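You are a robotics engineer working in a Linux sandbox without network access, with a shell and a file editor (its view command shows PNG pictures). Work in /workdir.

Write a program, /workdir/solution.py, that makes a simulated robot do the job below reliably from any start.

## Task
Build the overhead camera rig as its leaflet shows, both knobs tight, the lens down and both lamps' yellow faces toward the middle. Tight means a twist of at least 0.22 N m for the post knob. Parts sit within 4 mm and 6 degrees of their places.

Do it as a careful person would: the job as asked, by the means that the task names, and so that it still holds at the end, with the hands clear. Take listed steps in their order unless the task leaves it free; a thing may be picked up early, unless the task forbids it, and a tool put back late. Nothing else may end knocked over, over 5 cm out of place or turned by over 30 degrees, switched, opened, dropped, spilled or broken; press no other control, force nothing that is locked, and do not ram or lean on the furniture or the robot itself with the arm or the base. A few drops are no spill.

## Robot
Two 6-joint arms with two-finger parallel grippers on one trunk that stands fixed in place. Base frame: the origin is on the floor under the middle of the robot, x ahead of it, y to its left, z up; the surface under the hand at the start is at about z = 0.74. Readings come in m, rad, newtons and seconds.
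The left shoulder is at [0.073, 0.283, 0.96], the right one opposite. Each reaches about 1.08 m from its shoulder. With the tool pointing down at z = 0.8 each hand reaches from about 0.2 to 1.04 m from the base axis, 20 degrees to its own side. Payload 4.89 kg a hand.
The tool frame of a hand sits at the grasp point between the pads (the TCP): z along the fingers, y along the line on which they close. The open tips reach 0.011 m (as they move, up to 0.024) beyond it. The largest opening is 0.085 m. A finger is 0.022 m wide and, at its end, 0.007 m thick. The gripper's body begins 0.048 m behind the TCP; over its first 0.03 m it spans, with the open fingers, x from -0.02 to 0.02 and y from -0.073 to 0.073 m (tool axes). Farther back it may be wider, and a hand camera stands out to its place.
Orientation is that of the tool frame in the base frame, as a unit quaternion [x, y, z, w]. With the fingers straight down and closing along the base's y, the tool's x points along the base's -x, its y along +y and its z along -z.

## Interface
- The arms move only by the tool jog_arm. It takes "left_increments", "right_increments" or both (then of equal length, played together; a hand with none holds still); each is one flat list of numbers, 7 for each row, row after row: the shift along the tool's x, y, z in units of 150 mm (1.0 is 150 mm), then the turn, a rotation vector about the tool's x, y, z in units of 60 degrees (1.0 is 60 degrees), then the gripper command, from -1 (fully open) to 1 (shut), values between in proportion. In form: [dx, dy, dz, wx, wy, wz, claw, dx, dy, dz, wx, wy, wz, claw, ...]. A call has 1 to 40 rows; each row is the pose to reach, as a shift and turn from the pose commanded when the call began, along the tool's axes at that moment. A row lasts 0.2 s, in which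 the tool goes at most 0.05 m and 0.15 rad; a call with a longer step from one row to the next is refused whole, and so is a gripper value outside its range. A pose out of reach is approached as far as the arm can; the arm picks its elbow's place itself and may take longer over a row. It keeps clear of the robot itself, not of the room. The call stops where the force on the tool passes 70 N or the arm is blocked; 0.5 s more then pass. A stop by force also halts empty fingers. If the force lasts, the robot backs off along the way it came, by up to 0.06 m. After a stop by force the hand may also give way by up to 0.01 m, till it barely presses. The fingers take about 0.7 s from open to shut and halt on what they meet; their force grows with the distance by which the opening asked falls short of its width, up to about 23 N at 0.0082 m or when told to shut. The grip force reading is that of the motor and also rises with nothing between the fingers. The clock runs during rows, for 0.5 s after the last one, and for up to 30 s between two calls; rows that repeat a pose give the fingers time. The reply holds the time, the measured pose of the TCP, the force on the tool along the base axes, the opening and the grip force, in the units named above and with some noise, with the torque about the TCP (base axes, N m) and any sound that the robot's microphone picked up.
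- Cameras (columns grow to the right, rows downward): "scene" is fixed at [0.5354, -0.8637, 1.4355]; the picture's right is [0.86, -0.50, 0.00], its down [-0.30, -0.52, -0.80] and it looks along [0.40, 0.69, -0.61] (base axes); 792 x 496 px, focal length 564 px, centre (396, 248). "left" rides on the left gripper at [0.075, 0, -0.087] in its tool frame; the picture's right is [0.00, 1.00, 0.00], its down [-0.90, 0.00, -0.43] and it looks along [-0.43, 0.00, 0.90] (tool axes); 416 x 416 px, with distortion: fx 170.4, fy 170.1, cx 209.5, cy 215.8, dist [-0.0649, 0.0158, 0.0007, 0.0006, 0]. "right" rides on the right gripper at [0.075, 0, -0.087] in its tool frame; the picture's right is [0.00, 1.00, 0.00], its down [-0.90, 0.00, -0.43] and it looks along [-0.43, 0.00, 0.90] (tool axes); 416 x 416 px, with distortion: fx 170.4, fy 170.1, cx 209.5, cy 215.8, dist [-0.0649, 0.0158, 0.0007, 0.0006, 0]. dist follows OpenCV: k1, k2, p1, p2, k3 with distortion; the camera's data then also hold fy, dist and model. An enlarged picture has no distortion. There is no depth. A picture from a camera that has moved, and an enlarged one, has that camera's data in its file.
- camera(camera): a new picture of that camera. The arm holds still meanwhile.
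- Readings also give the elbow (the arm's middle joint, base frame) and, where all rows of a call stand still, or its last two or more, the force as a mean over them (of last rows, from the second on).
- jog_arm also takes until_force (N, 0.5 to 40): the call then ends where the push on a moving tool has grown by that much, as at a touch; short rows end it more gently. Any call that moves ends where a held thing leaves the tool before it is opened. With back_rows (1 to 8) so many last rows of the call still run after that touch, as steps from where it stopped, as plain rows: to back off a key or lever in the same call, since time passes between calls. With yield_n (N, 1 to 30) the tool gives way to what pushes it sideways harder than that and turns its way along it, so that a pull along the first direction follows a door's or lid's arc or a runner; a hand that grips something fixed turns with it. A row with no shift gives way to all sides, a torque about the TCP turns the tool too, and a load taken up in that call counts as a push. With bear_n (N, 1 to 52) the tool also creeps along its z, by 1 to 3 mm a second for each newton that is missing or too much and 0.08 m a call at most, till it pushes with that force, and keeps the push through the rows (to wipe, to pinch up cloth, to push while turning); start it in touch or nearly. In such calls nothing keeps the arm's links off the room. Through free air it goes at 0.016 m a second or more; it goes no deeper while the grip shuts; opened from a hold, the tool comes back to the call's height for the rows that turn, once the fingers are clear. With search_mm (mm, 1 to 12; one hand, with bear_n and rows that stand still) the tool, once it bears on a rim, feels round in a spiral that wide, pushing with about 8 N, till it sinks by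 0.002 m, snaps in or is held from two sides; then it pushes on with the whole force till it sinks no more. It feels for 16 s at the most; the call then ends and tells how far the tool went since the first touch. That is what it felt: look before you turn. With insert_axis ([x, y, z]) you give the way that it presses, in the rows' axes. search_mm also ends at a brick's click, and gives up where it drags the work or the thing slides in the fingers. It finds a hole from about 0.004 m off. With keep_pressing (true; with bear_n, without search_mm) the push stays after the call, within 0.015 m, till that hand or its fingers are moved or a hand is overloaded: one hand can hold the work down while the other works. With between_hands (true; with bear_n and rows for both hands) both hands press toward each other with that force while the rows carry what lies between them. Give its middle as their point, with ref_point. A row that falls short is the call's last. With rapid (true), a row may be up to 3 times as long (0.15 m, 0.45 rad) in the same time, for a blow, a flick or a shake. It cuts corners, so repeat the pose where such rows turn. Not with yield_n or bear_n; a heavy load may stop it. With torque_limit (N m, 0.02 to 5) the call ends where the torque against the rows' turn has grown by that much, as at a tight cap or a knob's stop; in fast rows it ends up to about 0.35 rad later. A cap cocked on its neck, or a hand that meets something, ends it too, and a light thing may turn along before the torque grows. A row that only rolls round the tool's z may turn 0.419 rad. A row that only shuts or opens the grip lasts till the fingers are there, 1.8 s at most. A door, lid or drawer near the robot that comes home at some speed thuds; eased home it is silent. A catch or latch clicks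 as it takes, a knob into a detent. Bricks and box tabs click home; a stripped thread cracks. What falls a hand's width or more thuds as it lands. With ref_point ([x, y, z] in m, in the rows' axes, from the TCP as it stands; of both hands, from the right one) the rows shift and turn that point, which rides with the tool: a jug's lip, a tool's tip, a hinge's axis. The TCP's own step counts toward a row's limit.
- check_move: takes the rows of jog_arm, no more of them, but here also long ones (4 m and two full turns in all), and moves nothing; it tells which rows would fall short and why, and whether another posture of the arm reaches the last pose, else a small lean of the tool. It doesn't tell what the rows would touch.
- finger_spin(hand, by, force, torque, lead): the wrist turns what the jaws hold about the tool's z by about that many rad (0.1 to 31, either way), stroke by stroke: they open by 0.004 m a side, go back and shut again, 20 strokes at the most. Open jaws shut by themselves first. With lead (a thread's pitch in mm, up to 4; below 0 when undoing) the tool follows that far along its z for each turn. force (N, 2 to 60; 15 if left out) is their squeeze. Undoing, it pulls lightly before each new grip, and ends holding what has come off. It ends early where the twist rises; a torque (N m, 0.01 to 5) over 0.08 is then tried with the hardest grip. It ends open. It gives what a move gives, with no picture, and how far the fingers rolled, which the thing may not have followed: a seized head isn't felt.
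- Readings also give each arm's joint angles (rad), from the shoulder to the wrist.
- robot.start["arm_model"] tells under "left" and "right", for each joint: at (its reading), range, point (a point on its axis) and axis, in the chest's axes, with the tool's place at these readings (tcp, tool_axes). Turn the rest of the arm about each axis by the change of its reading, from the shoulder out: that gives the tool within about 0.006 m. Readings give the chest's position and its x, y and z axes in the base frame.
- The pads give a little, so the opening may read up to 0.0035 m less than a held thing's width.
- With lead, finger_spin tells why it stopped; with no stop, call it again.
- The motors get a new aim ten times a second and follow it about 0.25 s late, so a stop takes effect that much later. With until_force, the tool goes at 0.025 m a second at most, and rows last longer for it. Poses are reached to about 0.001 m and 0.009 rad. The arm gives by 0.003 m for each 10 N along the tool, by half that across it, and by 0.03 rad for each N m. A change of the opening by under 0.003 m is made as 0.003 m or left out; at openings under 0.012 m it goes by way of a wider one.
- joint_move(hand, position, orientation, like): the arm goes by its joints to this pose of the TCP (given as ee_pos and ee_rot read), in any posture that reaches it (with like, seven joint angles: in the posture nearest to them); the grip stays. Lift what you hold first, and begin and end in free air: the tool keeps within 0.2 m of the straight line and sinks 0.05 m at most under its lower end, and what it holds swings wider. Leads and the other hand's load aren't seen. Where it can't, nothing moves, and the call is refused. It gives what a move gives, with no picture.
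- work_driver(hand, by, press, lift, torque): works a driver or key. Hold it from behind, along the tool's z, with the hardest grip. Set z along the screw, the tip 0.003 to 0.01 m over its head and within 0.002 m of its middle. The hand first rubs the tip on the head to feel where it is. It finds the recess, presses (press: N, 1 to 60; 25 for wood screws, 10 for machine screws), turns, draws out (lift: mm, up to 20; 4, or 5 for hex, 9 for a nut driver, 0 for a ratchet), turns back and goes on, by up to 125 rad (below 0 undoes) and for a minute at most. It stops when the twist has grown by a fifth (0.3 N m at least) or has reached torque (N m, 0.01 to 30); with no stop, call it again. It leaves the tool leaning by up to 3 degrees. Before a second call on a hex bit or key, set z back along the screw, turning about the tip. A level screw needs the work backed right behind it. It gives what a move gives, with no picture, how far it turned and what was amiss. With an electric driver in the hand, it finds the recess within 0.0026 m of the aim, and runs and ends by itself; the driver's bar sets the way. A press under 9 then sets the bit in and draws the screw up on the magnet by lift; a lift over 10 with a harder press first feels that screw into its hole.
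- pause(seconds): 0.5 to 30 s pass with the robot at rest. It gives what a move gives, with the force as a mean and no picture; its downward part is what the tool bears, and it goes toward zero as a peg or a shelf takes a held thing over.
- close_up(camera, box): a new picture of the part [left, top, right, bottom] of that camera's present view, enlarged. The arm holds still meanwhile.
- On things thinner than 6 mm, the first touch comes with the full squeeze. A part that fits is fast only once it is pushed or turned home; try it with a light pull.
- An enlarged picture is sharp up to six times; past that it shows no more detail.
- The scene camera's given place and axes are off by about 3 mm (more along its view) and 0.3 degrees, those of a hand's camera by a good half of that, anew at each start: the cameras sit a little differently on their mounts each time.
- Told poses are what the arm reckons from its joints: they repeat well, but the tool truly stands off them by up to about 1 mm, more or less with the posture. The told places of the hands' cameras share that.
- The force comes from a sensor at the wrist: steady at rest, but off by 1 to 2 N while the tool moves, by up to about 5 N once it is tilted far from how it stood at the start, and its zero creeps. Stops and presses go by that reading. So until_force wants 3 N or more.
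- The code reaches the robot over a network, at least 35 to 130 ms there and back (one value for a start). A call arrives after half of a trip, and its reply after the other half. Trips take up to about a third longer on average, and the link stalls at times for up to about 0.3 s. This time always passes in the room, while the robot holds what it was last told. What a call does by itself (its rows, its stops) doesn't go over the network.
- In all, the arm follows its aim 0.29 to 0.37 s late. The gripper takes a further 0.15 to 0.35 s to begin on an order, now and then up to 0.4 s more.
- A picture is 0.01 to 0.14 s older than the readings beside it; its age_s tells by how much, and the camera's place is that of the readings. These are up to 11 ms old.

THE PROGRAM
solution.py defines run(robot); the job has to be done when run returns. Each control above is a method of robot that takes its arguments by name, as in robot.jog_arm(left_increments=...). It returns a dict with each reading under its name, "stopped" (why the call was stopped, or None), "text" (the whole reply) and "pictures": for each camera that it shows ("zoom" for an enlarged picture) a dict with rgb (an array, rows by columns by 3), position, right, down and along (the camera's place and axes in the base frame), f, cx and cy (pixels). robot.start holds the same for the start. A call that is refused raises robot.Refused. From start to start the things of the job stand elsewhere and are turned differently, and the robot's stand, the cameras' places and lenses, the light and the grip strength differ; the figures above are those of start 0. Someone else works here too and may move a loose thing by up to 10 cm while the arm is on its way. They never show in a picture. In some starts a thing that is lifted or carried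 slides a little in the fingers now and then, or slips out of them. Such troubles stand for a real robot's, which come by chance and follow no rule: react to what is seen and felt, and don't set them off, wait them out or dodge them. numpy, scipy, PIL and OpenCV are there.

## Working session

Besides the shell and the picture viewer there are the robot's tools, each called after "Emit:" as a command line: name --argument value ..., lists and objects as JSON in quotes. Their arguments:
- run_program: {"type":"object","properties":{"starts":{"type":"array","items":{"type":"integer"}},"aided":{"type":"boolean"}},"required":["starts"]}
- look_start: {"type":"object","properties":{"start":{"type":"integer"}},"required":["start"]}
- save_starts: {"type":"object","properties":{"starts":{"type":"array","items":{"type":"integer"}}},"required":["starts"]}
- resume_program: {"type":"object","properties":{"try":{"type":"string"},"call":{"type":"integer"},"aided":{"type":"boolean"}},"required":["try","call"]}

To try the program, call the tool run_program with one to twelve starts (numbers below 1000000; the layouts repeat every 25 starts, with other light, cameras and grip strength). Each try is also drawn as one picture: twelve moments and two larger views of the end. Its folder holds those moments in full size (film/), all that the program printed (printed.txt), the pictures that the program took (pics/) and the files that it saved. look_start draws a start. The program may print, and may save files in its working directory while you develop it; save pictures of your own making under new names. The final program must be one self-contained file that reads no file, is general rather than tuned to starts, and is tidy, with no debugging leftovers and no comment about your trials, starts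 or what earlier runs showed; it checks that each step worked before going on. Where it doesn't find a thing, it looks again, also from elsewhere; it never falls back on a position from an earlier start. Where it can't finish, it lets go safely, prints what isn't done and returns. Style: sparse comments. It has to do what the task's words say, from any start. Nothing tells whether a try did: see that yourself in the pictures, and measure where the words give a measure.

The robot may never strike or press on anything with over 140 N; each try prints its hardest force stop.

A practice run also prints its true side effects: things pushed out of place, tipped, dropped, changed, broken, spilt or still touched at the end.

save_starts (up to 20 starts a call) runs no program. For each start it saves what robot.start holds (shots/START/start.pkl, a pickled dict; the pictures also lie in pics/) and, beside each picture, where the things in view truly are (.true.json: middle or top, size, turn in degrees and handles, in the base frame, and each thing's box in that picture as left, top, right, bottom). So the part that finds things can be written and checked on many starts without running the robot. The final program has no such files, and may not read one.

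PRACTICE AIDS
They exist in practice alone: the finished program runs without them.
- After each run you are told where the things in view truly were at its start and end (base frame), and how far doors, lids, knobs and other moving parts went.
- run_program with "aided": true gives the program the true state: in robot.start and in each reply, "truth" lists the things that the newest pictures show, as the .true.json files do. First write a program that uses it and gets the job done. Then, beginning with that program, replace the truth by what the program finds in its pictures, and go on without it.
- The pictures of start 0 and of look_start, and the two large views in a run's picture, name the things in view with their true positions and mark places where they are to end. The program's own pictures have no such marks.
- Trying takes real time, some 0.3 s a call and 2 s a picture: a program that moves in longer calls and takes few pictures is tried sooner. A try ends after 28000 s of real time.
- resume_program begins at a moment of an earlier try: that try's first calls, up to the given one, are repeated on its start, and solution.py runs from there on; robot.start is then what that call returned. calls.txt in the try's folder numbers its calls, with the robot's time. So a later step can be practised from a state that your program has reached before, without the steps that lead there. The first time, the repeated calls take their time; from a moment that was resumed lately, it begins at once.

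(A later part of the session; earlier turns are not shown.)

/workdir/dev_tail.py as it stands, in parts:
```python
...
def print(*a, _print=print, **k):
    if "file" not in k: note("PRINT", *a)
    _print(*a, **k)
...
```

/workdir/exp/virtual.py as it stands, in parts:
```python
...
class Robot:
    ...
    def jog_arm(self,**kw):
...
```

View /tmp/a.png

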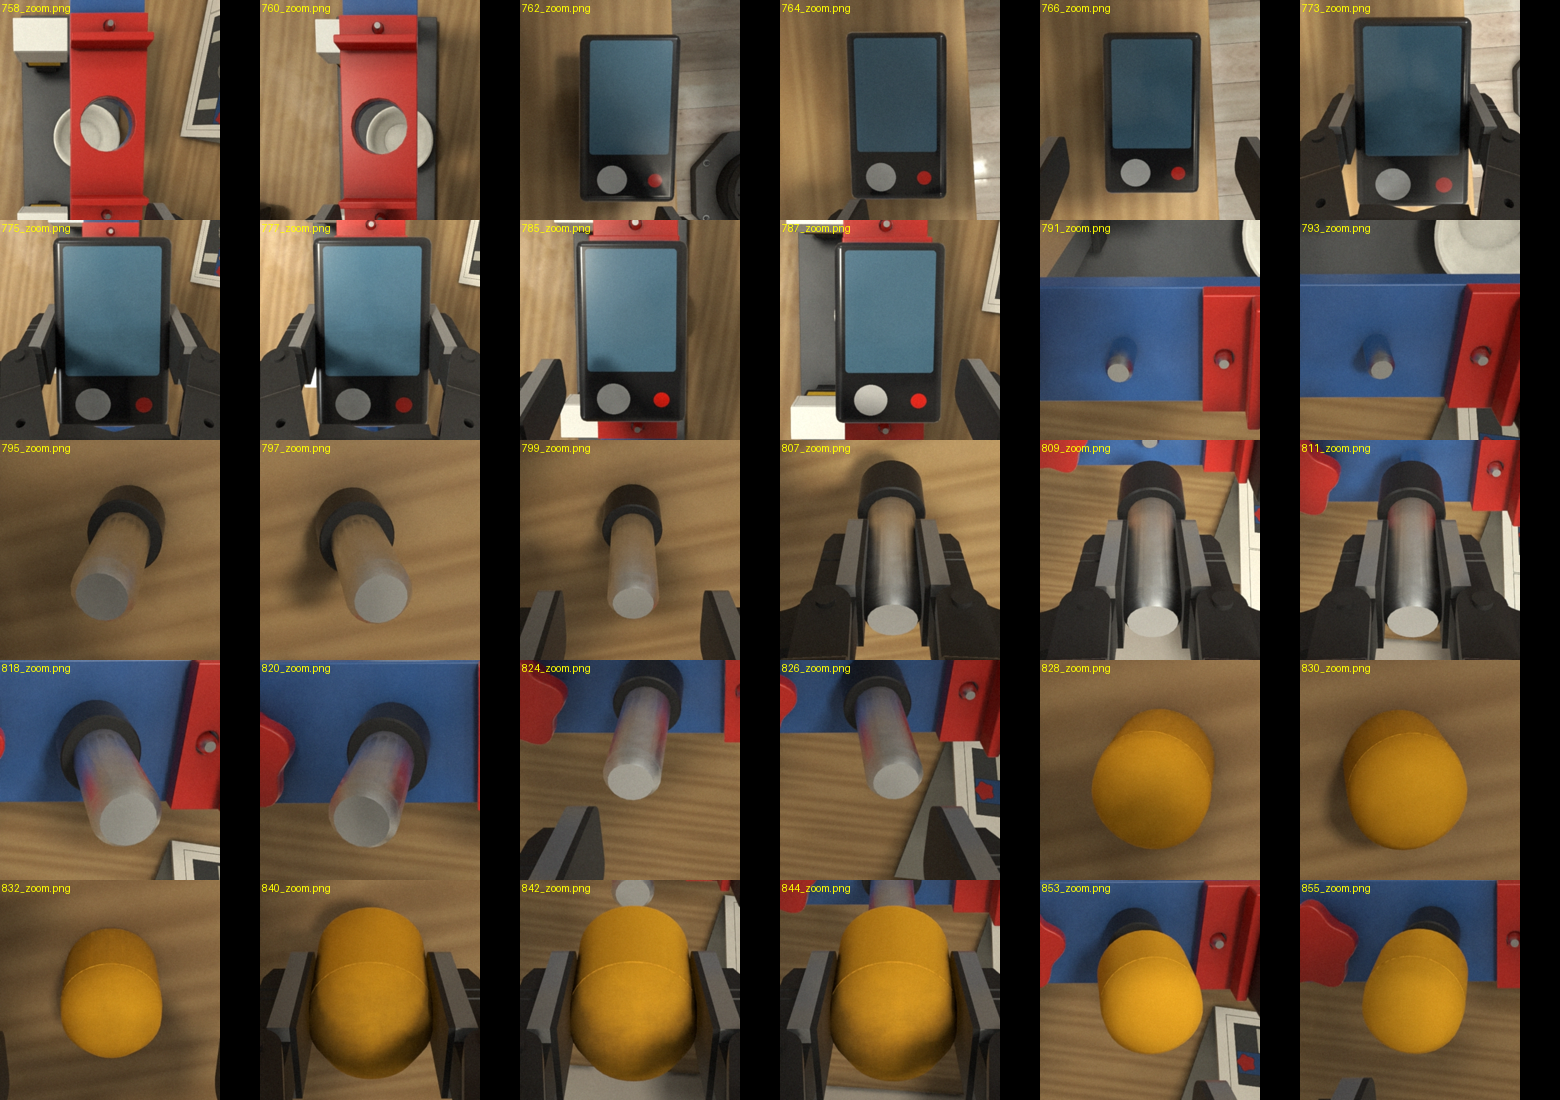

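```bash
cd /workdir && cat src/60_layout.py | cut -c1-200 | sed -n 60,400p
```

```text
def shoulder_distance(points):
    return np.min([norm((points - shoulder(side))[..., :2]) for side in SIDES], axis=0)


def is_upright(tools):
    return tools[..., 2, 2] < -0.999


def gap_between(part, others):
    balls = part.kind.shape.balls
    return gap_to_parts(apply(part.T, balls[:, :3]), balls[:, 3], others)


def gap_to_lane(part, lane):
    balls = part.kind.shape.balls
    local = np.abs(apply(inverse(lane), apply(part.T, balls[:, :3]))[..., :2])
    gaps = (norm(np.maximum(local - [0.17, 0.07], 0)) - balls[:, 3]).min(1)
    return min(gaps[-1] - (6 * MM if part.kind.name == "bar" else 0), gaps.min() + 6 * MM)


@dataclass
class Staging:
    cost: float = np.inf
    carries: list = ()
    place: np.ndarray = None


@dataclass
class Nudge:
    """The tool comes to the start, goes on till it touches a part, and makes the swing with that."""
    cost: float = np.inf
    side: int = 0
    start: np.ndarray = None
    touch: np.ndarray = None
    swing: np.ndarray = None


class Layout:
    """What stands where, and plans that follow from that."""

    def __init__(self):
        self.table = Table()
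        self.parts = []
        self.seats = leaflet()
        self.traces = {}
        self.lane = []

    @property
    def base(self):
        return self.seats[0].part

    @property
    def site(self):
        """Where the base is to stand: at the end of its lane while it has yet to slide along that."""
        return self.lane[-1] if len(self.lane) else self.base.T

    @property
    def rig(self):
        return [seat.part for seat in self.seats if seat.part]

    @property
    def loose(self):
        return [part for part in self.parts if part not in self.rig]

    @property
    def missing(self):
        return [kind for kind in KINDS.values() for _ in range(kind.count - sum(p.kind is kind for p in self.parts))]

    def seat_for(self, part):
        """The open seat of a part's kind that its twin serves worst."""
        twins = [other for other in self.loose if other.kind is part.kind and other is not part]
        seats = [seat for seat in self.seats[::-1] if seat.kind is part.kind and not seat.part]
        return max(seats, key=lambda seat: any(self.direct(twin, seat).cost > 2 for twin in twins))

    def besides(self, part):
        return [other for other in self.parts if other is not part]

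    def forget(self, part):
        self.parts = self.besides(part)
        self.traces[part.kind] = part.middle

    def move(self, part, T):
        """Gives a part a new pose, and with it all that is mounted on it."""
        for seat in self.seats:
            if seat.part and seat.on and seat.on.part is part:
                self.move(seat.part, T @ inverse(part.T) @ seat.part.T)
        part.T = trued(T)

    def at_step(self, seat, part):
        """The rig and the other loose parts as they will stand when it is this seat's turn."""
        earlier = self.seats[:self.seats.index(seat)]
        gone = [kind for kind in KINDS.values() if all(s in earlier for s in self.seats if s.kind is kind)]
        rig = [Part(s.kind, s.nominal(self.site)) for s in self.seats if s in earlier or s.part]
        return rig, [other for other in self.loose if other is not part and other.kind not in gone]

    def takes(self, part, T, parts, allowed=None):
        return {side: access(side, part.kind, T, LIFT, self.table, parts, stretch=STRETCH,
                             allowed=None if allowed is None else np.isfinite(allowed[side].costs)) for side in SIDES}

    def effort(self, part, T, parts):
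        return min((take.costs + grips_of(part.kind).costs).min() for take in self.takes(part, T, parts).values())

    def puts(self, seat, rig, loose):
        supports = [part for part in rig if part.kind is seat.on.kind]
        allowed = is_upright(grips_of(seat.kind).poses) if seat.kind.name == "knob" else None
        return {side: access(side, seat.kind, seat.nominal(self.site), seat.rise, self.table, rig + loose, supports, allowed)
                for side in SIDES}

    @staticmethod
    def carry(kind, takes, puts):
        return min((best_carry(side, kind, takes[side], puts[side]) for side in SIDES), key=lambda carry: carry.cost)

    def direct(self, part, seat):
        rig, loose = self.at_step(seat, part)
        puts = self.puts(seat, rig, loose)
        return self.carry(part.kind, self.takes(part, part.T, rig + loose, puts), puts)

    def order_twins(self):
        """Of two like seats, the one farther from the parts comes first, so that the other is not in the way."""
        def rank(seat):
            ways = [part.middle - seat.nominal(self.base.T)[:3, 3] for part in self.parts if part.kind is seat.kind]
            return list(KINDS).index(seat.kind.name), -np.sum(np.square(ways))
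        self.seats = sorted(self.seats, key=rank)

    def pairing(self, kind):
        """The open seats of a kind, each with the loose part that suits it best and the direct carry."""
        seats = [seat for seat in self.seats if seat.kind is kind and not seat.part]
        parts = [part for part in self.loose if part.kind is kind]
        carries = {(seat, part): self.direct(part, seat) for seat in seats for part in parts}
        order = min(itertools.permutations(parts), key=lambda order: sum(
            min(carries[pair].cost, 4) * weight for pair, weight in zip(zip(seats, order), (1.05, 1))))
        return [(seat, part, carries[seat, part]) for seat, part in zip(seats, order)]

    def shut_in(self, part, seat):
        """Whether the rig will be in the way of the hand that fetches a part when its turn comes."""
        if part.middle[0] > self.base.middle[0] and self.direct(part, seat).cost > 2:
            return True
        return self.effort(part, part.T, sum(self.at_step(seat, part), [])) > 1.5

    def free_places(self, part, goal, parts, rest):
        """Poses on the table with room round them, the handiest first."""
        kind, parts = part.kind, parts + [Part(self.base.kind, T) for T in self.lane[::2]]
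        spots = np.array(list(itertools.product(np.arange(0.63, 1.0, 0.015), np.arange(-0.62, 0.5, 0.02))))
        turns = kind.turns if abs(rot(rest)[2, 2]) > 0.9 else 1
        yaws = [0.0] if turns > 4 else np.arange(0, 2 * np.pi / turns, np.pi / 6)
        turned = twist(np.outer(yaws, [0, 0, 0, 0, 0, 1])) @ kind.resting(rest)
        places = shifted(np.tile(turned, (len(spots), 1, 1)), np.repeat(np.c_[spots, np.full(len(spots), TABLE)], len(yaws), 0))
        balls = kind.shape.balls[::1 + len(kind.shape.balls) // 50]
        centres = apply(places, np.vstack([balls[:, :3], kind.shape.corners[:4]]))
        radii = np.r_[balls[:, 3], np.zeros(4)]
        middles = apply(places, kind.middle[None])[:, 0]
        keep = self.table.covers(centres, 8 * MM).all(1) & (shoulder_distance(middles) < 0.9)
        places, centres, middles = places[keep], centres[keep], middles[keep]
        room = np.minimum(gap_to_parts(centres, radii, parts), self.table.clutter(centres).min(1) - 0.02)
        costs = 25 * np.maximum(0.05 - room, 0) + 0.7 * norm(middles - part.middle) + 0.7 * norm(middles - goal[:3, 3])
        costs += 5 * np.maximum(0.67 - middles[:, 0], 0) + 5 * np.maximum(shoulder_distance(middles) - 0.8, 0)
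        costs[room < 0.014] = np.inf
        while len(costs) and np.isfinite(costs.min()):
            k = costs.argmin()
            there = Part(kind, places[k])
            if gap_between(there, parts) < 0.014 or (len(self.lane) and gap_to_lane(there, self.lane) < 0.018):
                costs[k] = np.inf
                continue
            yield costs[k], places[k]
            alike = np.sum(places[:, :3, :3] * places[k, :3, :3], axis=(1, 2)) > 2.9
            costs[(norm(middles - middles[k]) < 0.05) & alike] = np.inf
            costs += 0.15 * alike + 0.15 * (norm(middles - middles[k]) < 0.05)

    def staging(self, part, seat, keep_out=()):
        """The cheapest way to set a part down out of the way, lying so that it can later go to its seat."""
        rig, loose = self.at_step(seat, part)
        kind, now = part.kind, self.besides(part)
        takes, puts = self.takes(part, part.T, now), self.puts(seat, rig, loose)
        best = Staging()
        if not any(np.isfinite(take.costs).any() for take in takes.values()):
            return best
        rests = [(rest, 1) for rest in kind.rests[:kind.rest_of(part.T) + 1]]
        for rest, hands in rests[:1] + [(kind.rests[0], 2)] * (len(rests) > 1) + rests[1:]:
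            usual = rest is kind.rests[0]
            places = self.free_places(part, seat.nominal(self.site), [*now, *keep_out], rest)
            for tried, (cost, place) in enumerate(itertools.islice(places, 60 if usual and hands == 1 else 24)):
                if best.cost < hands ** 2 + 0.15 * tried:
                    break
                lands = self.takes(part, shifted(place, Z * SAG * (not usual)), now, takes if hands == 1 else None)
                carries = [self.carry(kind, takes, lands)] if hands == 1 else self.handover(part, takes, lands)
                cost += sum(carry.cost for carry in carries) if carries else np.inf
                if cost < best.cost:
                    later = self.carry(kind, self.takes(part, place, rig + loose, puts), puts).cost
                    best = min(best, Staging(cost + (later if usual else min(later, 4)), carries, place), key=lambda way: way.cost)
            if best.carries:
                break
        return best

    def handover(self, part, takes, lands):
        """Two carries that turn a part over: one hand lifts it, and the other takes it from that in the air."""
        grips, back = grips_of(part.kind), inverse(part.T)
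        pairs = []
        for side in SIDES:
            first, second = grips.costs + takes[side].costs, grips.costs + lands[-side].costs
            choices = varied(first, takes[side].tools, 24), varied(second, lands[-side].tools, 40), part.kind.symmetries[:6]
            for i, j, turn in itertools.product(*choices):
                given, taken = back @ takes[side].tools[i], turn @ grips.poses[j]
                if -0.8 < given[:3, 2] @ taken[:3, 2] < 0.5:
                    pairs.append((first[i] + second[j], side, i, j, given, taken))
        fitting = (pair for pair in sorted(pairs, key=lambda pair: pair[0])
                   if hands_pass(pair[4], grips.widths[pair[2]], pair[5], grips.widths[pair[3]]))
        for cost, side, i, j, given, taken in itertools.islice(fitting, 8):
            T = meeting(part.kind, {side: given, -side: taken}, self.table, self.besides(part))
            if T is not None:
                return [Carry(cost, side, grips.widths[i], takes[side].tools[i], takes[side].openings[i], T @ given),
                        Carry(1.0, -side, grips.widths[j], T @ taken, grips.widths[j] + SLACKS[1], lands[-side].tools[j])]
        return []

    def hindrances(self, part, seat):
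        """Small groups of loose parts that may be what bars the grips on a part, or takes up the room for it."""
        others = [other for other in self.loose if other is not part]
        free, *with_each = (np.concatenate([take.costs for take in self.takes(part, part.T, self.rig + group).values()])
                            for group in [[]] + [[other] for other in others])
        hems = [{other for other, costs in zip(others, with_each) if np.isinf(costs[k])} for k in cheapest(free, 60)]
        hems += [{other for other in others if gap_between(part, [other]) < gap} for gap in (0.01, 0.025, FAR)]
        places = itertools.islice(self.free_places(part, seat.nominal(self.site), self.rig, part.kind.rests[0]), 60)
        crowds = [{other for other in others if gap_between(Part(part.kind, T), [other]) < 0.03} for _, T in places]
        groups = dict.fromkeys(tuple(other for other in others if other in hem | crowd) for hem in hems for crowd in [set(), *crowds])
        return sorted(filter(None, groups), key=len)[:10] if np.isfinite(free).any() else []

    def clearing(self, part):
        """A loose part that keeps a part from being moved, with a way to set it down elsewhere."""
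        seat = self.seat_for(part)
        for group in self.hindrances(part, seat):
            thinned = copy(self)
            thinned.parts = [other for other in self.parts if other not in group]
            place = thinned.staging(part, seat).place
            for other in group if place is not None else ():
                keep_out = [Part(part.kind, place), Part(self.base.kind, flat(*part.middle))]
                staging = self.staging(other, self.seat_for(other), keep_out)
                if staging.carries:
                    return other, staging
        return part, Staging()

    def turns_to_take(self, part, pivot, sense):
        """The steps by which a part has to swing about a pivot before it can be taken, if the way is free."""
        others, swings = self.besides(part), []
        for angle in np.arange(1, 11) * sense * 11 * DEG:
            swings.append(flat(*pivot, angle) @ flat(*-pivot))
            there = Part(part.kind, swings[-1] @ part.T)
            if gap_between(there, others) < min(0.01, gap_between(part, others)) or not self.table.covers(there.middle[None], 0.025)[0]:
                break
            if self.effort(part, there.T, others) < EASY:
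                return swings
        return []

    def nudge(self, part):
        """The best push with shut fingers on an end of a part that turns it toward where it can be taken."""
        core, balls, best = part.kind.shape.core, hand_balls(0), Nudge()
        middle, tips = apply(part.T, core.middle), balls[balls[:, 3] < 0.005, :3]
        halves = sorted((part.T[:3, :3] * core.half).T * [1, 1, 0], key=norm)[1:]
        if self.effort(part, part.T, self.besides(part)) < EASY:
            return best
        for (along, across), end, sense in itertools.product((halves, halves[::-1]), (1, -1), (1, -1)):
            out, lever = end * unit(along), max(norm(along) - 9 * MM, 6 * MM)
            swings = self.turns_to_take(part, middle - out * (0.4 * norm(halves[1])) ** 2 / lever, sense)
            if not swings:
                continue
            way = sense * np.cross(Z, out)
            spot = middle + lever * out - norm(across) * way
            touches = shifted(PUSHERS, spot - 0.03 * way - tip(0) * PUSHERS[:, :3, 2])
            lowest = apply(touches, tips)[..., 2].min(1) - 3.5 * MM
            touches[:, 2, 3] += max(middle[2] - 6 * MM, TABLE + 3 * MM) - lowest
            for _ in range(4):
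                touches = shifted(touches, np.outer(gap_to_parts(apply(touches, balls[:, :3]), balls[:, 3], [part]), way))
            short = ((spot - apply(touches, tips)) @ way).min(1)
            starts = shifted(touches, -0.01 * way)
            for side, (done, swing) in itertools.product(SIDES, enumerate(swings[:2])):
                costs = len(swings) - done + np.where(short < 0.018, 30 * short, np.inf)
                for tools, parts in ((starts, self.parts), (swing @ touches, self.besides(part))):
                    costs += 0.3 * tool_access(side, tools, np.zeros(len(tools)), 0.0, self.table, parts, stretch=STRETCH, slacks=[0])[0]
                k = costs.argmin()
                best = min(best, Nudge(costs[k], side, starts[k], touches[k], swing), key=lambda nudge: nudge.cost)
        return best

    def base_way(self, awkward):
        """Poses through which to slide the base so that its knobs come within reach, and what lies in that way."""
        start = pulled = self.base.T
        along = start[:3, 0] * -np.sign(start[0, 0])
        while shoulder_distance(apply(pulled, SOCKETS)).max() > 0.985 and abs(along[0]) > 0.5:
            pulled = shifted(pulled, 0.02 * along)
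        yaws = [turn + tilt * DEG for turn in (np.pi / 2, -np.pi / 2) for tilt in (-6, 0, 6)
                if abs(wrap(turn - yaw_of(start))) < 2.1]
        goals = np.array([start] + [flat(x, y, start[2, 3], yaw) for x in np.arange(0.74, 0.88, 0.01)
                                    for y in np.arange(-0.16, 0.13, 0.01) for yaw in yaws])
        knobs = apply(goals, SOCKETS)
        goals = goals[(shoulder_distance(knobs).max(1) < 0.853) & (shoulder_distance(knobs.mean(1)) < 0.88)]
        outline = np.c_[rectangle(170, 70, 6) * MM]
        options = []
        for goal in goals:
            way = np.concatenate([between(start, pulled, np.linspace(0, 1, 4)), between(pulled, goal, np.linspace(0, 1, 9))])
            corners = apply(way, outline)
            if self.table.covers(corners, 5 * MM).all() and self.table.clutter(corners).min() > 0.012:
                travel = norm(corners[-1] - corners[0]).max()
                gaps = [gap_to_lane(part, way) for part in self.loose] if travel > MM else []
                blockers = [part for part, gap in zip(self.loose, gaps) if gap < 0.014]
                tight = sum(30 * (0.03 - gap) for gap in gaps if 0.014 <= gap < 0.03)
                strain = 50 * max(0.0, shoulder_distance(apply(goal, SOCKETS)).max() - 0.845)
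                moves = sum(1 + 0.5 * (part.kind.name == "bar") + 2 * (part in awkward) for part in blockers)
                options.append((moves + 4 * travel + tight + strain, pulled, way, blockers))
        if not options:
            raise Trouble("the base cannot be brought within reach")
        return min(options, key=lambda option: option[0])[1:]

    def socket_grips(self, side, socket, way):
        """Tool poses along the way, and what each grip costs up to each of its poses."""
        grips = make_grips(self.base.kind.shape, [Pinch(SOCKETS[socket] / MM, axis, 30.8, (9, 5)) for axis in (X, Y)])
        tools = way[:, None] @ grips.poses
        costs, openings = (values.reshape(tools.shape[:2]) for values in tool_access(
            side, tools.reshape(-1, 4, 4), np.tile(grips.widths, len(way)), 0.0, self.table, self.besides(self.base)))
        roll = solve_joints(side, tools)[0][..., 5]
        costs[1:][np.abs(np.diff(roll, axis=0)) > 1] = np.inf
        return tools, np.maximum.accumulate(costs + grips.costs, axis=0), openings

    def drag(self, goal, hands):
        """For the longest stretch toward the goal that one hold allows: each side's tool poses and openings."""
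        way = between(self.base.T, goal, np.linspace(0, 1, 7))
        grips = {key: self.socket_grips(*key, way) for key in itertools.product(SIDES, (0, 1))}
        teams = [((1, 0), (-1, 1)), ((1, 1), (-1, 0))] if hands == 2 else [(key,) for key in grips]
        for last in range(len(way) - 1, 0, -1):
            options = []
            for team in teams:
                for choice in itertools.product(*[cheapest(grips[key][1][last], 8) for key in team]):
                    cost = sum(grips[key][1][last, k] for key, k in zip(team, choice))
                    options.append((cost, {key[0]: (grips[key][0][:last + 1, k], grips[key][2][:last + 1, k])
                                           for key, k in zip(team, choice)}))
            for cost, holds in sorted(options, key=lambda option: option[0]):
                bodies = [arm_balls(side, solve_joints(side, np.concatenate([tools, backed(tools)]))[0], hand_balls(60))
                          for side, (tools, _) in holds.items()]
                if hands == 1 or gap_to_balls(*bodies[0], *bodies[1]).min() > 0.03:
                    return way[:last + 1], holds
        raise Trouble("the base cannot be taken by its sockets")
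```

```bash
cd /workdir && cat src/35_kinematics.py | cut -c1-200; sed -n 150,290p src/55_plan.py | cut -c1-200
```

```text
# ---------------------------------------------------------------- the arm's build
# Joints: heading, shoulder, elbow, then the tool's pitch, sideways lean and roll.

UPPER, FORE, OFFSET, WRIST, TOOL = 0.425, 0.392, 0.134, 0.1, 0.242
LONGEST = 0.804
OPEN = 0.085
DOWN = np.diag([-1.0, 1.0, -1.0])


def shoulder(side):
    return np.array([0.06, side * 0.42, 0.96])


def heading_axes(heading):
    c, s = np.cos(heading), np.sin(heading)
    return np.stack([c, s, 0 * c], axis=-1), np.stack([-s, c, 0 * c], axis=-1)


def solve_joints(side, T):
    """Joints for tool poses, and by how much each pose lies within comfortable reach (below zero: not at all)."""
    x, z = T[..., :3, 0], T[..., :3, 2]
    wrist = T[..., :3, 3] - TOOL * z - shoulder(side)
    out = np.sqrt(np.maximum(wrist[..., 0] ** 2 + wrist[..., 1] ** 2 - OFFSET ** 2, 1e-6))
    heading = np.arctan2(wrist[..., 1], wrist[..., 0]) + side * np.arctan2(OFFSET, out)
    ahead, left = heading_axes(heading)
    lean = np.arcsin(np.clip(np.sum(z * left, axis=-1), -1, 1))
    pitch = np.arctan2(np.sum(z * ahead, axis=-1), -z[..., 2])
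    back = -np.cos(pitch)[..., None] * ahead - np.sin(pitch)[..., None] * Z
    roll = np.arctan2(np.sum(x * np.cross(z, back), axis=-1), np.sum(x * back, axis=-1))
    far, high = out - WRIST * np.cos(pitch), wrist[..., 2] - WRIST * np.sin(pitch)
    span = np.hypot(far, high)
    elbow = np.arccos(np.clip((span ** 2 - UPPER ** 2 - FORE ** 2) / (2 * UPPER * FORE), -1, 1))
    lift = np.arctan2(far, high) - np.arctan2(FORE * np.sin(elbow), UPPER + FORE * np.cos(elbow))
    spare = np.min([LONGEST - span, span - 0.25, far - 0.1, 0.2 * (168 * DEG - np.abs(roll)),
                    0.2 * (65 * DEG - np.abs(lean)), 0.2 * (pitch + 70 * DEG), 0.2 * (100 * DEG - pitch)], axis=0)
    return np.stack([heading, lift, elbow, pitch, lean, roll], axis=-1), spare


def forward(side, q):
    """Tool poses, and balls that cover the links behind the gripper."""
    ahead, left = heading_axes(q[..., 0])
    _, lift, elbow, pitch, lean, roll = np.moveaxis(q[..., None], -2, 0)
    first = shoulder(side) + UPPER * (np.sin(lift) * ahead + np.cos(lift) * Z)
    second = first + FORE * (np.sin(lift + elbow) * ahead + np.cos(lift + elbow) * Z)
    link = np.cos(pitch) * ahead + np.sin(pitch) * Z
    z = np.cos(lean) * (np.sin(pitch) * ahead - np.cos(pitch) * Z) + np.sin(lean) * left
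    x = -np.cos(roll) * link - np.sin(roll) * np.cross(z, link)
    third = second - side * OFFSET * left
    wrist = third + WRIST * link
    T = np.zeros(q.shape[:-1] + (4, 4))
    T[..., :3, :] = np.stack([x, np.cross(z, x), z, wrist + TOOL * z], axis=-1)
    T[..., 3, 3] = 1
    centres = [first + (second - first) * t for t in (0, 0.3, 0.5, 0.7, 0.85)]
    centres += [second + side * left * d for d in (0.025, -0.025, -0.08)]
    centres += [third + link * d for d in (-0.025, 0.03)] + [wrist + z * d for d in (-0.025, 0.02, 0.06)]
    return T, np.stack(centres, axis=-2)


LINK_RADII = np.array([0.08, 0.06, 0.06, 0.06, 0.06] + [0.08] * 3 + [0.06] * 2 + [0.052] * 3)


def tip(width):
    """How far the fingertips stand beyond the TCP."""
    return np.sqrt(0.0575 ** 2 - (0.037 - (0.0853 - width) / 2) ** 2) - 0.033


@lru_cache
def hand_balls(width_mm):
    half, end = width_mm / 2, tip(width_mm * MM) / MM
    balls = []
    for k in (-1, 1):
        balls += [(x, k * (half + 3.5), end - 3.5, 3.5) for x in (-7.5, 0, 7.5)]
        balls += [(x, k * (half + 7), end - back, 7) for x in (-5, 5) for back in (12, 22, 32)]
        balls += [(x, k * (half + 19), end - 49, 14) for x in (-5, 5)]
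        balls += [(0, k * (half * 0.7 + 26), -55, 20), (0, k * 50, -82, 24), (0, k * 20, -68, 20)]
    balls += [(0, 0, -68, 20), (0, 0, -95, 38), (0, 0, -125, 41), (0, 0, -155, 43)]
    balls += [(82, 0, -102, 23), (58, 0, -118, 20), (-42, 0, -100, 20), (-42, 0, -117, 20)]
    return np.array(balls) * MM


@lru_cache
def hand_shape(width_mm):
    half, end = width_mm / 2, tip(width_mm * MM) / MM
    shape = Shape().box(22, 24, -75, -47, edges=False).lathe([(34, -62), (39, -75), (39, -125)], n=16)
    for k in (-1, 1):
        shape.box(11.3, 7.3, end - 38, end + 0.5, 0, k * (half + 7), edges=False)
        shape.prism(rectangle(19, 18, end - 37, 0, k * (half + 16)), rectangle(20, 35, -75, 0, k * 40), edges=False)
    return shape


def pad_edges(width_mm):
    shape, end = Shape(), tip(width_mm * MM) / MM
    for k in (-1, 1):
        face, back, root = k * width_mm / 2, k * (width_mm / 2 + 6.6), end - 37.3
        shape.line([[11, face, end - 4], [11, face, root], [-11, face, root], [-11, face, end - 4]], False, 0.6)
        shape.line([[11, back, end - 4], [11, back, root], [11, face, root]], False, 0.6)
        shape.line([[7, face, end], [-7, face, end]], False, 0.6)
    return shape
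        axis = np.array(pinch.axis, float)
        down = unit(axis * axis[2] - Z) if abs(axis[2]) < 0.9 else X
        balls = hand_balls(round(pinch.width))
        body, tips = balls[balls[:, 3] > 0.01], balls[balls[:, 3] < 0.005, :3] * [1, 0, 1]
        for flip, angle, reach in itertools.product((1, -1), pinch.angles, pinch.reaches):
            z = rot(axis * angle * DEG) @ down
            G = pose(np.stack([np.cross(flip * axis, z), flip * axis, z], axis=1),
                     np.array(pinch.point) * MM - z * (tip(pinch.width * MM) - reach * MM))
            bite = -shape.distance(apply(G, tips)).min() / MM
            if bite > 0.9 and (shape.distance(apply(G, body[:, :3])) - body[:, 3]).min() > 2 * MM:
                shallow = 0.03 * (pinch.reaches[0] - reach) + 0.12 * max(0, pinch.safe - reach) + 0.15 * max(0, 2.5 - bite)
                found.append((G, pinch.width * MM, pinch.cost + shallow))
    return Grips(*map(np.array, zip(*found)))


@lru_cache
def grips_of(kind):
    return make_grips(kind.shape, kind.pinches)


def cheapest(costs, count):
    return [k for k in np.argsort(costs)[:count] if np.isfinite(costs[k])]


def varied(costs, tools, count):
    """The cheapest of some tool poses, without those that differ little from a cheaper one."""
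    order = np.array(cheapest(costs, 500), int)
    keys = np.round(np.c_[tools[order, :3, 3] / 0.025, tools[order, :3, 2] * 4, tools[order, :3, 0]]).astype(int)
    return order[np.sort(np.unique(keys, axis=0, return_index=True)[1])][:count]


def backed(T, by=BACK):
    return shifted(T, -by * T[..., :3, 2])


@dataclass
class Access:
    """For each grip on a part at some place: the cost of having the tool there, its pose and its opening."""
    costs: np.ndarray
    tools: np.ndarray
    openings: np.ndarray


def tool_access(side, tools, widths, rise, table, parts, supports=(), lenience=0.0, stretch=0.0, slacks=SLACKS):
    """Costs and openings for tool poses that are come to along the fingers and left upward, or the reverse."""
    def headroom(hand):
        return np.minimum(gap_to_table(*hand, table) - 0.2 * MM, gap_to_parts(*hand, supports) - 1.4 * MM).min(1, initial=1)

    stops = np.stack([tools, backed(tools, BACK / 2), backed(tools), shifted(tools, Z * rise / 2), shifted(tools, Z * rise)], 1)
    q, spare = solve_joints(side, stops)
    spare[:, 1:3] += [2 * MM, 4 * MM]
    costs, openings = np.full(len(tools), np.inf), np.zeros(len(tools))
    others = [part for part in parts if part not in supports]
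    possible = (spare.min(1) > -3 * lenience - stretch) & (spare[:, 2] > -3 * lenience)
    possible &= (tools[:, 2, 2] < 0.1) & (np.ptp(q[..., 5], axis=1) < 1)
    possible &= tools[:, 2] @ [0.075, 0, -0.087, 1] > TABLE + 0.02
    for width in np.unique(widths):
        chosen = np.flatnonzero(possible & (widths == width))
        shut = arm_balls(side, q[chosen], hand_balls(round(width / MM)))
        body = (shut[0][..., shut[1] > 0.01, :], shut[1][shut[1] > 0.01])
        narrow = np.minimum(gap_to_parts(*shut, others), gap_to_table(*body, table) - 4 * MM).min(1, initial=1)
        keep = (headroom(shut) > -lenience) & (narrow > 2.5 * MM - 2 * lenience)
        chosen, narrow = chosen[keep], narrow[keep]
        for slack in slacks:
            opening = min(OPEN, width + slack)
            wide = arm_balls(side, q[chosen, :3], hand_balls(round(opening / MM)))
            room = np.minimum(narrow, gap_to_parts(*wide, others).min(1, initial=1))
            cost = 80 * (np.maximum(0.012 - room, 0) + 0.4 * (slacks[0] - slack)) ** 1.2
            cost = np.where((headroom(wide) > -lenience) & (room > 2.5 * MM - 2 * lenience), cost, np.inf)
            better = cost < costs[chosen]
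            costs[chosen[better]], openings[chosen[better]] = cost[better], opening
    lean = np.arccos(np.clip(-tools[:, 2, 2], -1, 1))
    strain = 15 * np.maximum(0.02 - spare.min(1), 0) + 0.04 * np.abs(q[:, 0, 5]) + 0.3 * q[:, 0, 4] ** 2
    overreach = np.where(spare.min(1) < -3 * lenience, 2 - 200 * spare.min(1), 0)
    return costs + 0.5 * lean ** 2 + strain + overreach, openings


def access(side, kind, T, rise, table, parts, supports=(), allowed=None, stretch=0.0):
    grips = grips_of(kind)
    chosen = np.arange(len(grips.costs)) if allowed is None else np.flatnonzero(allowed)
    tools = T @ kind.symmetries[:, None] @ grips.poses[chosen]
    afloat = apply(T, kind.shape.corners)[:, 2].min() - TABLE
    level = shifted(tools, -Z * afloat * (abs(afloat) < 3 * MM))
    costs, openings = (values.reshape(tools.shape[:2]) for values in tool_access(
        side, level.reshape(-1, 4, 4), np.tile(grips.widths[chosen], kind.turns), rise, table, parts, supports, stretch=stretch))
    best = costs.argmin(0), np.arange(len(chosen))
    out = Access(np.full(len(grips.costs), np.inf), np.zeros_like(grips.poses), np.zeros(len(grips.costs)))
    out.costs[chosen], out.tools[chosen], out.openings[chosen] = costs[best], tools[best], openings[best]
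    return out


@dataclass
class Carry:
    """One arm takes a part with the tool at one pose and lets go of it at another."""
    cost: float
    side: int
    width: float
    take: np.ndarray
    take_opening: float
    put: np.ndarray


def best_carry(side, kind, take, put):
    grips = grips_of(kind)
    costs = grips.costs + take.costs + put.costs
    k = costs.argmin()
    return Carry(costs[k], side, grips.widths[k], take.tools[k], take.openings[k], put.tools[k])


def hands_pass(A, width_a, B, width_b):
    """Whether each of two hands can come to its grip on a part, and leave it, while the other one holds on."""
    for moving, width, still, other in ((A, width_a, B, width_b), (A, width_a + SLACKS[1], B, width_b),
                                        (B, width_b + SLACKS[1], A, width_a)):
        one, two = hand_balls(round(width / MM)), hand_balls(round(other / MM))
        centres = apply(np.array([backed(moving, by) for by in (0, BACK / 3, BACK, 2 * BACK)]), one[:, :3])
        gaps = norm(centres[:, :, None] - apply(still, two[:, :3])) - one[:, 3, None] - two[:, 3]
        if gaps.min() < 6 * MM or gaps[:, one[:, 3] > 0.013][..., two[:, 3] > 0.013].min() < 0.025:
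            return False
    return True


def meeting(kind, grips, table, parts):
    """A pose for a part, low over the table, at which each side's hand can have its grip on it."""
    chance = np.random.default_rng(0)
    poses = random_turns(20000, chance)
    middles = chance.uniform((table.front + 0.06, -0.4, 0.86), (table.front + 0.2, 0.3, 1.12), (len(poses), 3))
    poses[:, :3, 3] = middles - poses[:, :3, :3] @ kind.middle
    joints = {side: solve_joints(side, np.stack([poses @ grip, backed(poses @ grip, 2 * BACK)], 1)) for side, grip in grips.items()}
    costs = 4 * middles[:, 2] + 8 * np.maximum(0.14 - table.inside(middles), 0)
    for q, spare in joints.values():
        costs += np.where(spare.min(1) > 0.02, 0.5 * q[:, 0, 4] ** 2 + 0.05 * np.abs(q[:, 0, 5]), np.inf)
    best = cheapest(costs, 800)
    arms = [arm_balls(side, q[best], hand_balls(60)) for side, (q, _) in joints.items()]
    bodies = arms + [(apply(poses[best], kind.shape.balls[:, :3])[:, None], kind.shape.balls[:, 3])]
    room = np.min([np.minimum(gap_to_parts(*body, parts), gap_to_table(*body, table)).min(1, initial=1) for body in bodies], axis=0)
    links = [(centres[..., -len(LINK_RADII):, :], LINK_RADII) for centres, _ in arms]
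    room = np.minimum(room, np.minimum(gap_to_balls(*links[0], *arms[1]), gap_to_balls(*links[1], *arms[0])).min(1, initial=1) - 0.01)
    return poses[best[np.argmax(room > 0.03)]] if np.any(room > 0.03) else None
```

```bash
cd /workdir && sed -n 1,58p src/60_layout.py | cut -c1-200; sed -n 100,150p src/55_plan.py | cut -c1-200; grep -n "camera" src/30_parts.py | cut -c1-220; sed -n '/^def camera_shape/,/^def /p' src/30_parts.py; grep -n -A6 'Kind("camera"' src/30_parts.py | cut -c1-220; cat exp/virtual.py | head -150
```

```text
# ---------------------------------------------------------------- the leaflet, and where things are to go

LIFT = 0.03
HOVER = 0.014
SAG = 4 * MM
STRETCH = 8 * MM
EASY = 2.2


@dataclass(eq=False)
class Seat:
    kind: Kind
    on: "Seat"
    T: np.ndarray
    part: Part = None
    studs: tuple = ()
    tight: bool = False

    @property
    def done(self):
        return self.part is not None and (self.tight or self.kind.name != "knob")

    def nominal(self, base):
        return base if self.on is None else self.on.nominal(base) @ self.T

    @property
    def rise(self):
        return self.kind.depth * MM + HOVER


def leaflet():
    """The seats in the order of the steps. On the base, x points to the right and y to the back."""
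    def seat(name, on, x, y, z, yaw=0):
        seats.append(Seat(KINDS[name], on, flat(x * MM, y * MM, z * MM, yaw * DEG)))
        return seats[-1]

    seats = []
    base = seat("base", None, 0, 0, 0)
    seat("dish", base, 0, 20, 12)
    lamps = [seat("lamp", base, side * 105, -35, 12, -side * 90) for side in (-1, 1)]
    for lamp in lamps:
        seat("hood", lamp, 0, 0, 52)
    posts = [seat("post", base, side * 150, 20, 12) for side in (-1, 1)]
    bar = seat("bar", base, 0, 20, 182)
    bar.studs = posts
    for post in posts:
        seat("knob", post, 0, 0, 180)
    seat("camera", seat("cradle", bar, 0, 0, 10), 0, 0, -14)
    seat("windscreen", seat("microphone", bar, 100, 0, 10), 0, 0, 40)
    return seats


SOCKETS = np.array([[-150, 20, 28], [150, 20, 28]]) * MM
SIDES = (1, -1)
PUSHERS = np.array([pose(rot(heading * DEG * Z) @ rot(-pitch * DEG * Y) @ DOWN @ rot(roll * DEG * Z))
                    for heading in range(-50, 51, 10) for pitch in (20, 40, 50, 58, 66) for roll in range(-150, 151, 30)])
        places = np.c_[forward(self.side, nodes)[0][:, :3, 3], 0.1 * nodes[:, 3:]]
        lengths = norm(places[:, None] - places) + 0.05
        checked = set()
        for _ in range(400):
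            before = dijkstra(lengths, indices=1, return_predecessors=True)[1]
            if before[0] < 0:
                break
            way = [0]
            while way[-1] != 1:
                way.append(before[way[-1]])
            for i, j in zip(way, way[1:]):
                if (i, j) not in checked and not self.clear(self.stretch(nodes[i], nodes[j], 0.012), margin).all():
                    near = np.outer(*(np.exp(-norm(places - places[k]) / 0.07) for k in (i, j)))
                    lengths += 0.25 * (near + near.T) * (lengths > 0)
                    lengths[i, j] = lengths[j, i] = 0
                    break
                checked.add((i, j))
            else:
                return nodes[way]
        return None

    def rows(self):
        """Tool poses for the way, closer together where it is narrow."""
        corners = next((way for way in map(self.corners, self.margins) if way is not None), None)
        if corners is None:
            note("NOWAY", self.side, self.tools[:, :3, 3], self.ends, self.end_gaps * 1000)
            raise Trouble("there is no free way")
        rows = []
        for a, b in zip(corners, corners[1:]):
            q = self.stretch(a, b, 0.003)
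            tools = forward(self.side, q)[0]
            moves = untwist(inverse(tools[:-1]) @ tools[1:])
            room = ndimage.minimum_filter1d(self.gaps(q)[1:, :3].min(1), 11)
            pace = np.clip(0.008 + 0.6 * room, 0.008, 0.042)
            time = np.cumsum(np.maximum(norm(moves[:, :3]) / pace, norm(moves[:, 3:]) / (pace * 3)) + 1e-9)
            at = np.interp(np.linspace(0, time[-1], int(time[-1]) + 2)[1:], np.r_[0, time], np.linspace(0, 1, len(q)))
            rows += [*forward(self.side, a + at[:, None] * (b - a))[0], tools[-1], tools[-1]]
        return rows


@dataclass
class Grips:
    poses: np.ndarray
    widths: np.ndarray
    costs: np.ndarray


def make_grips(shape, pinches):
    found = []
    for pinch in pinches:
        axis = np.array(pinch.axis, float)
52:def camera_shape():
182:    Kind("camera", 1, camera_shape(), 1, ("dark", "grey", "blue"),
def camera_shape():
    shape = Shape().soft_box(46.9, 27.9, 22.2, 52, 3.8).lathe([(17, 0), (17, 22.2)]).line(rectangle(30.7, 22.5, 52.4, -11.7))
    return shape.line(circle(8.3, 52.4, 33.6, -9.4)).line(circle(3.9, 52.4, 33.6, 15.3))


def microphone_shape():
182:    Kind("camera", 1, camera_shape(), 1, ("dark", "grey", "blue"),
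183-         [Pinch((x, 0, 38), Y, 56, (10, 6, 0), abs(x) / 40) for x in (0, -26, 26, -35, 35)]
184-         + [Pinch((-34, 0, 37.2), Z, 30.4, (4, 0), 0.5, tuple(range(-110, 111, 10))),
185-            Pinch((0, 0, 26.2), Z, 52.4, (6, 0), 1.2, tuple(range(-120, 121, 10)))],
186-         depth=26, rests=(UPRIGHT, Y * 38 * DEG, -Y * 38 * DEG, ON_END, -ON_END, OVER, ON_SIDE, -ON_SIDE),
187-         marks=((("blue",), patch([-36, -30, -24], [-15, 0, 15], [52.3])), (("pale",), patch([31, 36], [-12, -7], [52.3])))),
188-    Kind("microphone", 1, microphone_shape(), ROUND, ("dark", "grey", "pale"),
"""offline kinematic rehearsal of the whole job: virtual.py first last [drop chance] [v]   (seeds < 25: known layouts)"""
import sys,time,os; sys.path.insert(0,'/workdir'); os.environ['OMP_NUM_THREADS']=os.environ['OPENBLAS_NUM_THREADS']='1'
import dev_common as C
from tools_plan import *
import traceback
KNOWN=pickle.load(open('/workdir/scenes/known.pkl','rb'))
START=pickle.load(open('/workdir/shots/0/start.pkl','rb'))
def gap(part,others): b=part.kind.shape.balls; return gap_to_parts(apply(part.T,b[:,:3]),b[:,3],others)
def fits(L,part,others,room):
    P=apply(part.T,part.kind.shape.corners)
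    return gap(part,others)>room and L.table.covers(P,5*MM).all() and L.table.clutter(P).min()>room
def make(seed):
    rng=np.random.default_rng(seed)
    if seed<25: L=load_layout(KNOWN[seed]); return L.table,L.parts,rng
    while True:
        L=load_layout(KNOWN[rng.choice(list(KNOWN))]); dx=L.table.front-0.59; parts=[]; U=rng.uniform
        for name in 'base bar post post cradle camera dish lamp lamp hood hood knob knob microphone windscreen'.split():
            kind=KINDS[name]; along=rng.random()<0.08
            for _ in range(300):
                if name=='base': x,y,a=(U(.95,1.02),U(-.15,-.05),U(170,190)) if along else (U(.83,.9),U(-.16,-.03),U(-98,-82))
                elif name=='bar': x,y,a=U(.68,.76),U(-.26,-.03),U(-100,-80)+180*rng.integers(2)
                elif name=='post': x,y,a=U(.72,.92),U(.15,.38),U(-35,35)
                elif name in('lamp','hood'): x,y,a=U(.64,.98),U(-.1,.42),U(0,360)
                else: x,y,a=U(.63,1.08 if name!='camera' or seed>=5000 else .92),U(-.57,-.1),U(0,360)
                p=Part(kind,flat(x+dx*U(.5,1),y,TABLE,a*DEG)@kind.resting(kind.rests[0]))
                if fits(L,p,parts,0.017): parts.append(p); break
            else: break
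        if len(parts)==15: return L.table,parts,rng
class Robot:
    class Refused(Exception): pass
    def __init__(self):
        self.start=dict(START); self.now={k:v for k,v in START.items()}; self.job=None; self.lowest=1; self.now['t']=0
    def jog_arm(self,**kw):
        now=self.now=dict(self.now,stopped=None)
        for arm in self.job.arms.values():
            rows=kw.get(arm.name+'_increments')
            if rows is None: continue
            rows=np.reshape(rows,(-1,7)); Ts=arm.reckoned@twist(rows[:,:6]*np.repeat([0.15,np.pi/3],3)); T=Ts[-1]
            q,spare=solve_joints(arm.side,Ts)
            if spare.min()<-0.011: self.job.flags.add(f'reach{spare.min()*1000:.0f}')
            now[arm.name+'_ee_pos']=T[:3,3]; now[arm.name+'_ee_rot']=Rotation.from_matrix(T[:3,:3]).as_quat()
            now[arm.name+'_grip_width']=max((1-rows[-1,6])/2*OPEN,self.job.between[arm.side])
            now['t']+=0.2*len(rows)+0.5
        return now
class Virtual(Job):
    def setup(self,seed,drops,verbose):
        self.layout.table,self.truth,self.rng=make(seed); self.flags=set(); self.between={1:0,-1:0}; self.drops=drops; self.trail=[]; self.verbose=verbose
        for arm in self.arms.values():
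            arm.picture=lambda box:None
    def survey(self):
        L=self.layout; self.withdraw()
        if len(L.rig)==1: L.seats[0].part=None
        for p in self.truth:
            if p not in L.parts:
                if hasattr(p,'fate'): p.T=p.fate; del p.fate
                L.parts.append(p)
        L.seats[0].part=bases_among(L.parts)[0]
    def measure_loose(self,arm,part,tool):
        self.stereo(arm,[tool],part,outline_of(part),12*MM); return True
    def measure_fixed(self,arm,part,tools,site,radius,doubt=False):
        points=apply(part.T,part.kind.shape.corners); points=points[norm(points-site)<radius]
        self.stereo(arm,tools,part,points[::1+len(points)//40],8*MM); return Fit(part.T,1)
    def check_load(self,arm):
        part=arm.load; part.T=arm.T@arm.held
        if not arm.holds: raise Trouble(f'the {part.kind.name} has left the fingers')
        return False
    def bring(self,arm,T,height,support=None):
        part=arm.load
        if self.rng.random()<self.drops and part.kind.name!='dish':
            self.trail.append('D:'+part.kind.name[:3])
            for k in range(500):
                rests=[r for r in part.kind.rests if round(norm(r)/DEG) not in (78,72)]
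                rest=rests[self.rng.integers(len(rests))]
                part.fate=flat(*(part.middle[:2]+self.rng.normal(0,.05,2)),TABLE,self.rng.uniform(0,7))@part.kind.resting(rest)
                if fits(self.layout,Part(part.kind,part.fate),self.layout.besides(part),0.001): break
            self.trail[-1]+=str(part.kind.rest_of(part.fate))
            self.between[arm.side]=0; self.link.readings[arm.name+'_grip_width']=0
            self.check_load(arm)
        return Job.bring(self,arm,T,height,support)
    def close_in(self,arm,part,goal):
        self.go(arm,backed(goal)); arm.look(padded(outline_of(part),8*MM)); arm.glide(goal)
        self.between[arm.side]=30.8*MM if part.kind.name=='base' else self.next_width
    def seize(self,arm,part,grip,width):
        self.next_width=width; return Job.seize(self,arm,part,grip,width)
    def lower(self,arm,by,force): arm.glide(shifted(arm.T,-Z*5*MM))
    def let_go(self,arm,*a): self.between[arm.side]=0; Job.let_go(self,arm,*a)
    def drop_off(self,arm):
        part=arm.load; self.trail.append('DROPOFF'); rest=part.kind.rests[part.kind.rest_of(part.T)]
        part.fate=next(self.layout.free_places(part,part.T,self.layout.besides(part),rest))[1]; self.layout.forget(part); self.let_go(arm,OPEN)
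    def insert(self,arm,home): arm.glide(home@inverse(arm.held))
    def tighten(self,arm,home,proud): arm.load=None; return True
    def drag(self,goal,hands): Job.drag(self,goal,hands); self.between={1:0,-1:0}
C.fit_resting=lambda kind,T,*a,**k:[Part(kind,T,1)]
def rehearse(seed,drops=0.0,verbose=False):
    robot=Robot(); t=time.time(); printed=[]
    def factory(r):
        job=robot.job=Virtual(r); job.setup(seed,drops,verbose); return job
    def note(*a):
        if verbose and not str(a[0]).startswith('  '): print(*a)
        if a[0] in('BLOCKER','FETCH','STAGE','CLEAR','PASS','LEANER','NUDGE'): robot.job.trail.append(a[0][0]+':'+a[1][:3]+'?'*(a[1][-1]=='?'))
        if a[0]=='MOUNT' and a[2]>2: robot.job.trail.append(f'M:{a[1][:3]}{a[2]}')
        if 'File "' in str(a[0]) and not robot.job.flags: print(str(a[0])[-420:]); robot.job.flags.add('BUG')
    def say(*a):
        if verbose: print(*a)
        printed.append(' '.join(map(str,a))); robot.job.trail.append('['+printed[-1].replace('Trouble: ','').replace('the ','')[:44]+']')
    C.note,C.print,C.traceback=note,say,traceback; real=C.Job; C.Job=factory
    try: C.run(robot)
    finally: C.Job=real
    ok=printed[-1].startswith('The rig')
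    trail=[k+(f'x{n}' if n>1 else '') for k,n in ((k,len(list(g))) for k,g in itertools.groupby(robot.job.trail[:-1]))]
    for n in (2,3,4):
        k=0
        while k+2*n<=len(trail):
            if trail[k:k+n]==trail[k+n:k+2*n]: del trail[k:k+n]
            else: k+=1
    print(seed,'ok' if ok else 'FAIL',f'{time.time()-t:.0f}s',' '.join(t for t in trail if 'has left' not in t)[:330],*robot.job.flags,flush=True)
    return robot.job
if __name__=='__main__':
    seeds=list(KNOWN) if sys.argv[1]=='known' else [int(s) for s in sys.argv[1].split(',') if s] if ',' in sys.argv[1] else range(*map(int,sys.argv[1].split(':')))
    for seed in seeds:
        job=rehearse(seed,float(sys.argv[2]) if len(sys.argv)>2 else 0,len(sys.argv)>3)
        if len(sys.argv)>3:
            L=Layout(); L.table,L.parts,_=make(seed); grid([draw(L,scale=450),draw(job.layout,scale=450)],2,'/tmp/o.png')
```

```bash
cd /workdir && tail -3 runs/046_start133/calls.txt | cut -c1-200; cat > solution.py <<'E'
import numpy as np
def run(robot):
    print(robot.start["left_ee_pos"])
    rows = [[-0.16 / 0.15 * k / 12, -0.26 / 0.15 * k / 12, -0.09 / 0.15 * k / 12, 0, 0, 0, -1] for k in range(1, 13)]
    robot.jog_arm(left_increments=np.ravel(rows).tolist())
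E
cat exp/drop.py
```

```text
797 1698.8 s jog_arm
798 1698.9 s close_up
799 1703.8 s jog_arm

# dev: lets go of some parts once, anywhere in the carry
DROPPED = set()
_bring = Job.bring
_chance = np.random.default_rng(time.time_ns() % 1000003)
DROP_KINDS = set(_chance.choice([k for k in KINDS if k != "base"], 3, replace=False))
def _br(self, arm, T, height, support=None):
    part = arm.load
    if support is not None and part.kind.name not in DROPPED and part.kind.name in DROP_KINDS:
        DROPPED.add(part.kind.name)
        cost, U, opening = self.way_to_put(arm, T, height, support)
        tools = np.array([shifted(U, Z * (height + extra)) @ inverse(arm.held) for extra in (0.035, 0.02, 0.008, 0)])
        allowed = self.space(arm).allows(tools, 0.0)
        rows = Router(self.space(arm), arm.T, tools[allowed.argmax() if allowed.any() else -1]).rows()
        n = int(_chance.integers(len(rows) // 4, len(rows)))
        arm.play(rows[:n + 1] + [rows[n]] * 2)
        U = arm.T @ arm.held
        note("DROP", part.kind.name, n, len(rows), "low", round((outline_of(Part(part.kind, U))[:, 2].min() - TABLE) * 1000), U[:3, 3] * 1000)
        arm.claw = float(np.clip(1 - 2 * (arm.width + 0.012) / OPEN, -1, 1))
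        arm.play([arm.T] * 6)
        arm.play([backed(arm.T, 0.02)] + [backed(arm.T, 0.04)] * 3)
        arm.grip()
        self.check_load(arm)
    return _bring(self, arm, T, height, support)
Job.bring = _br
```

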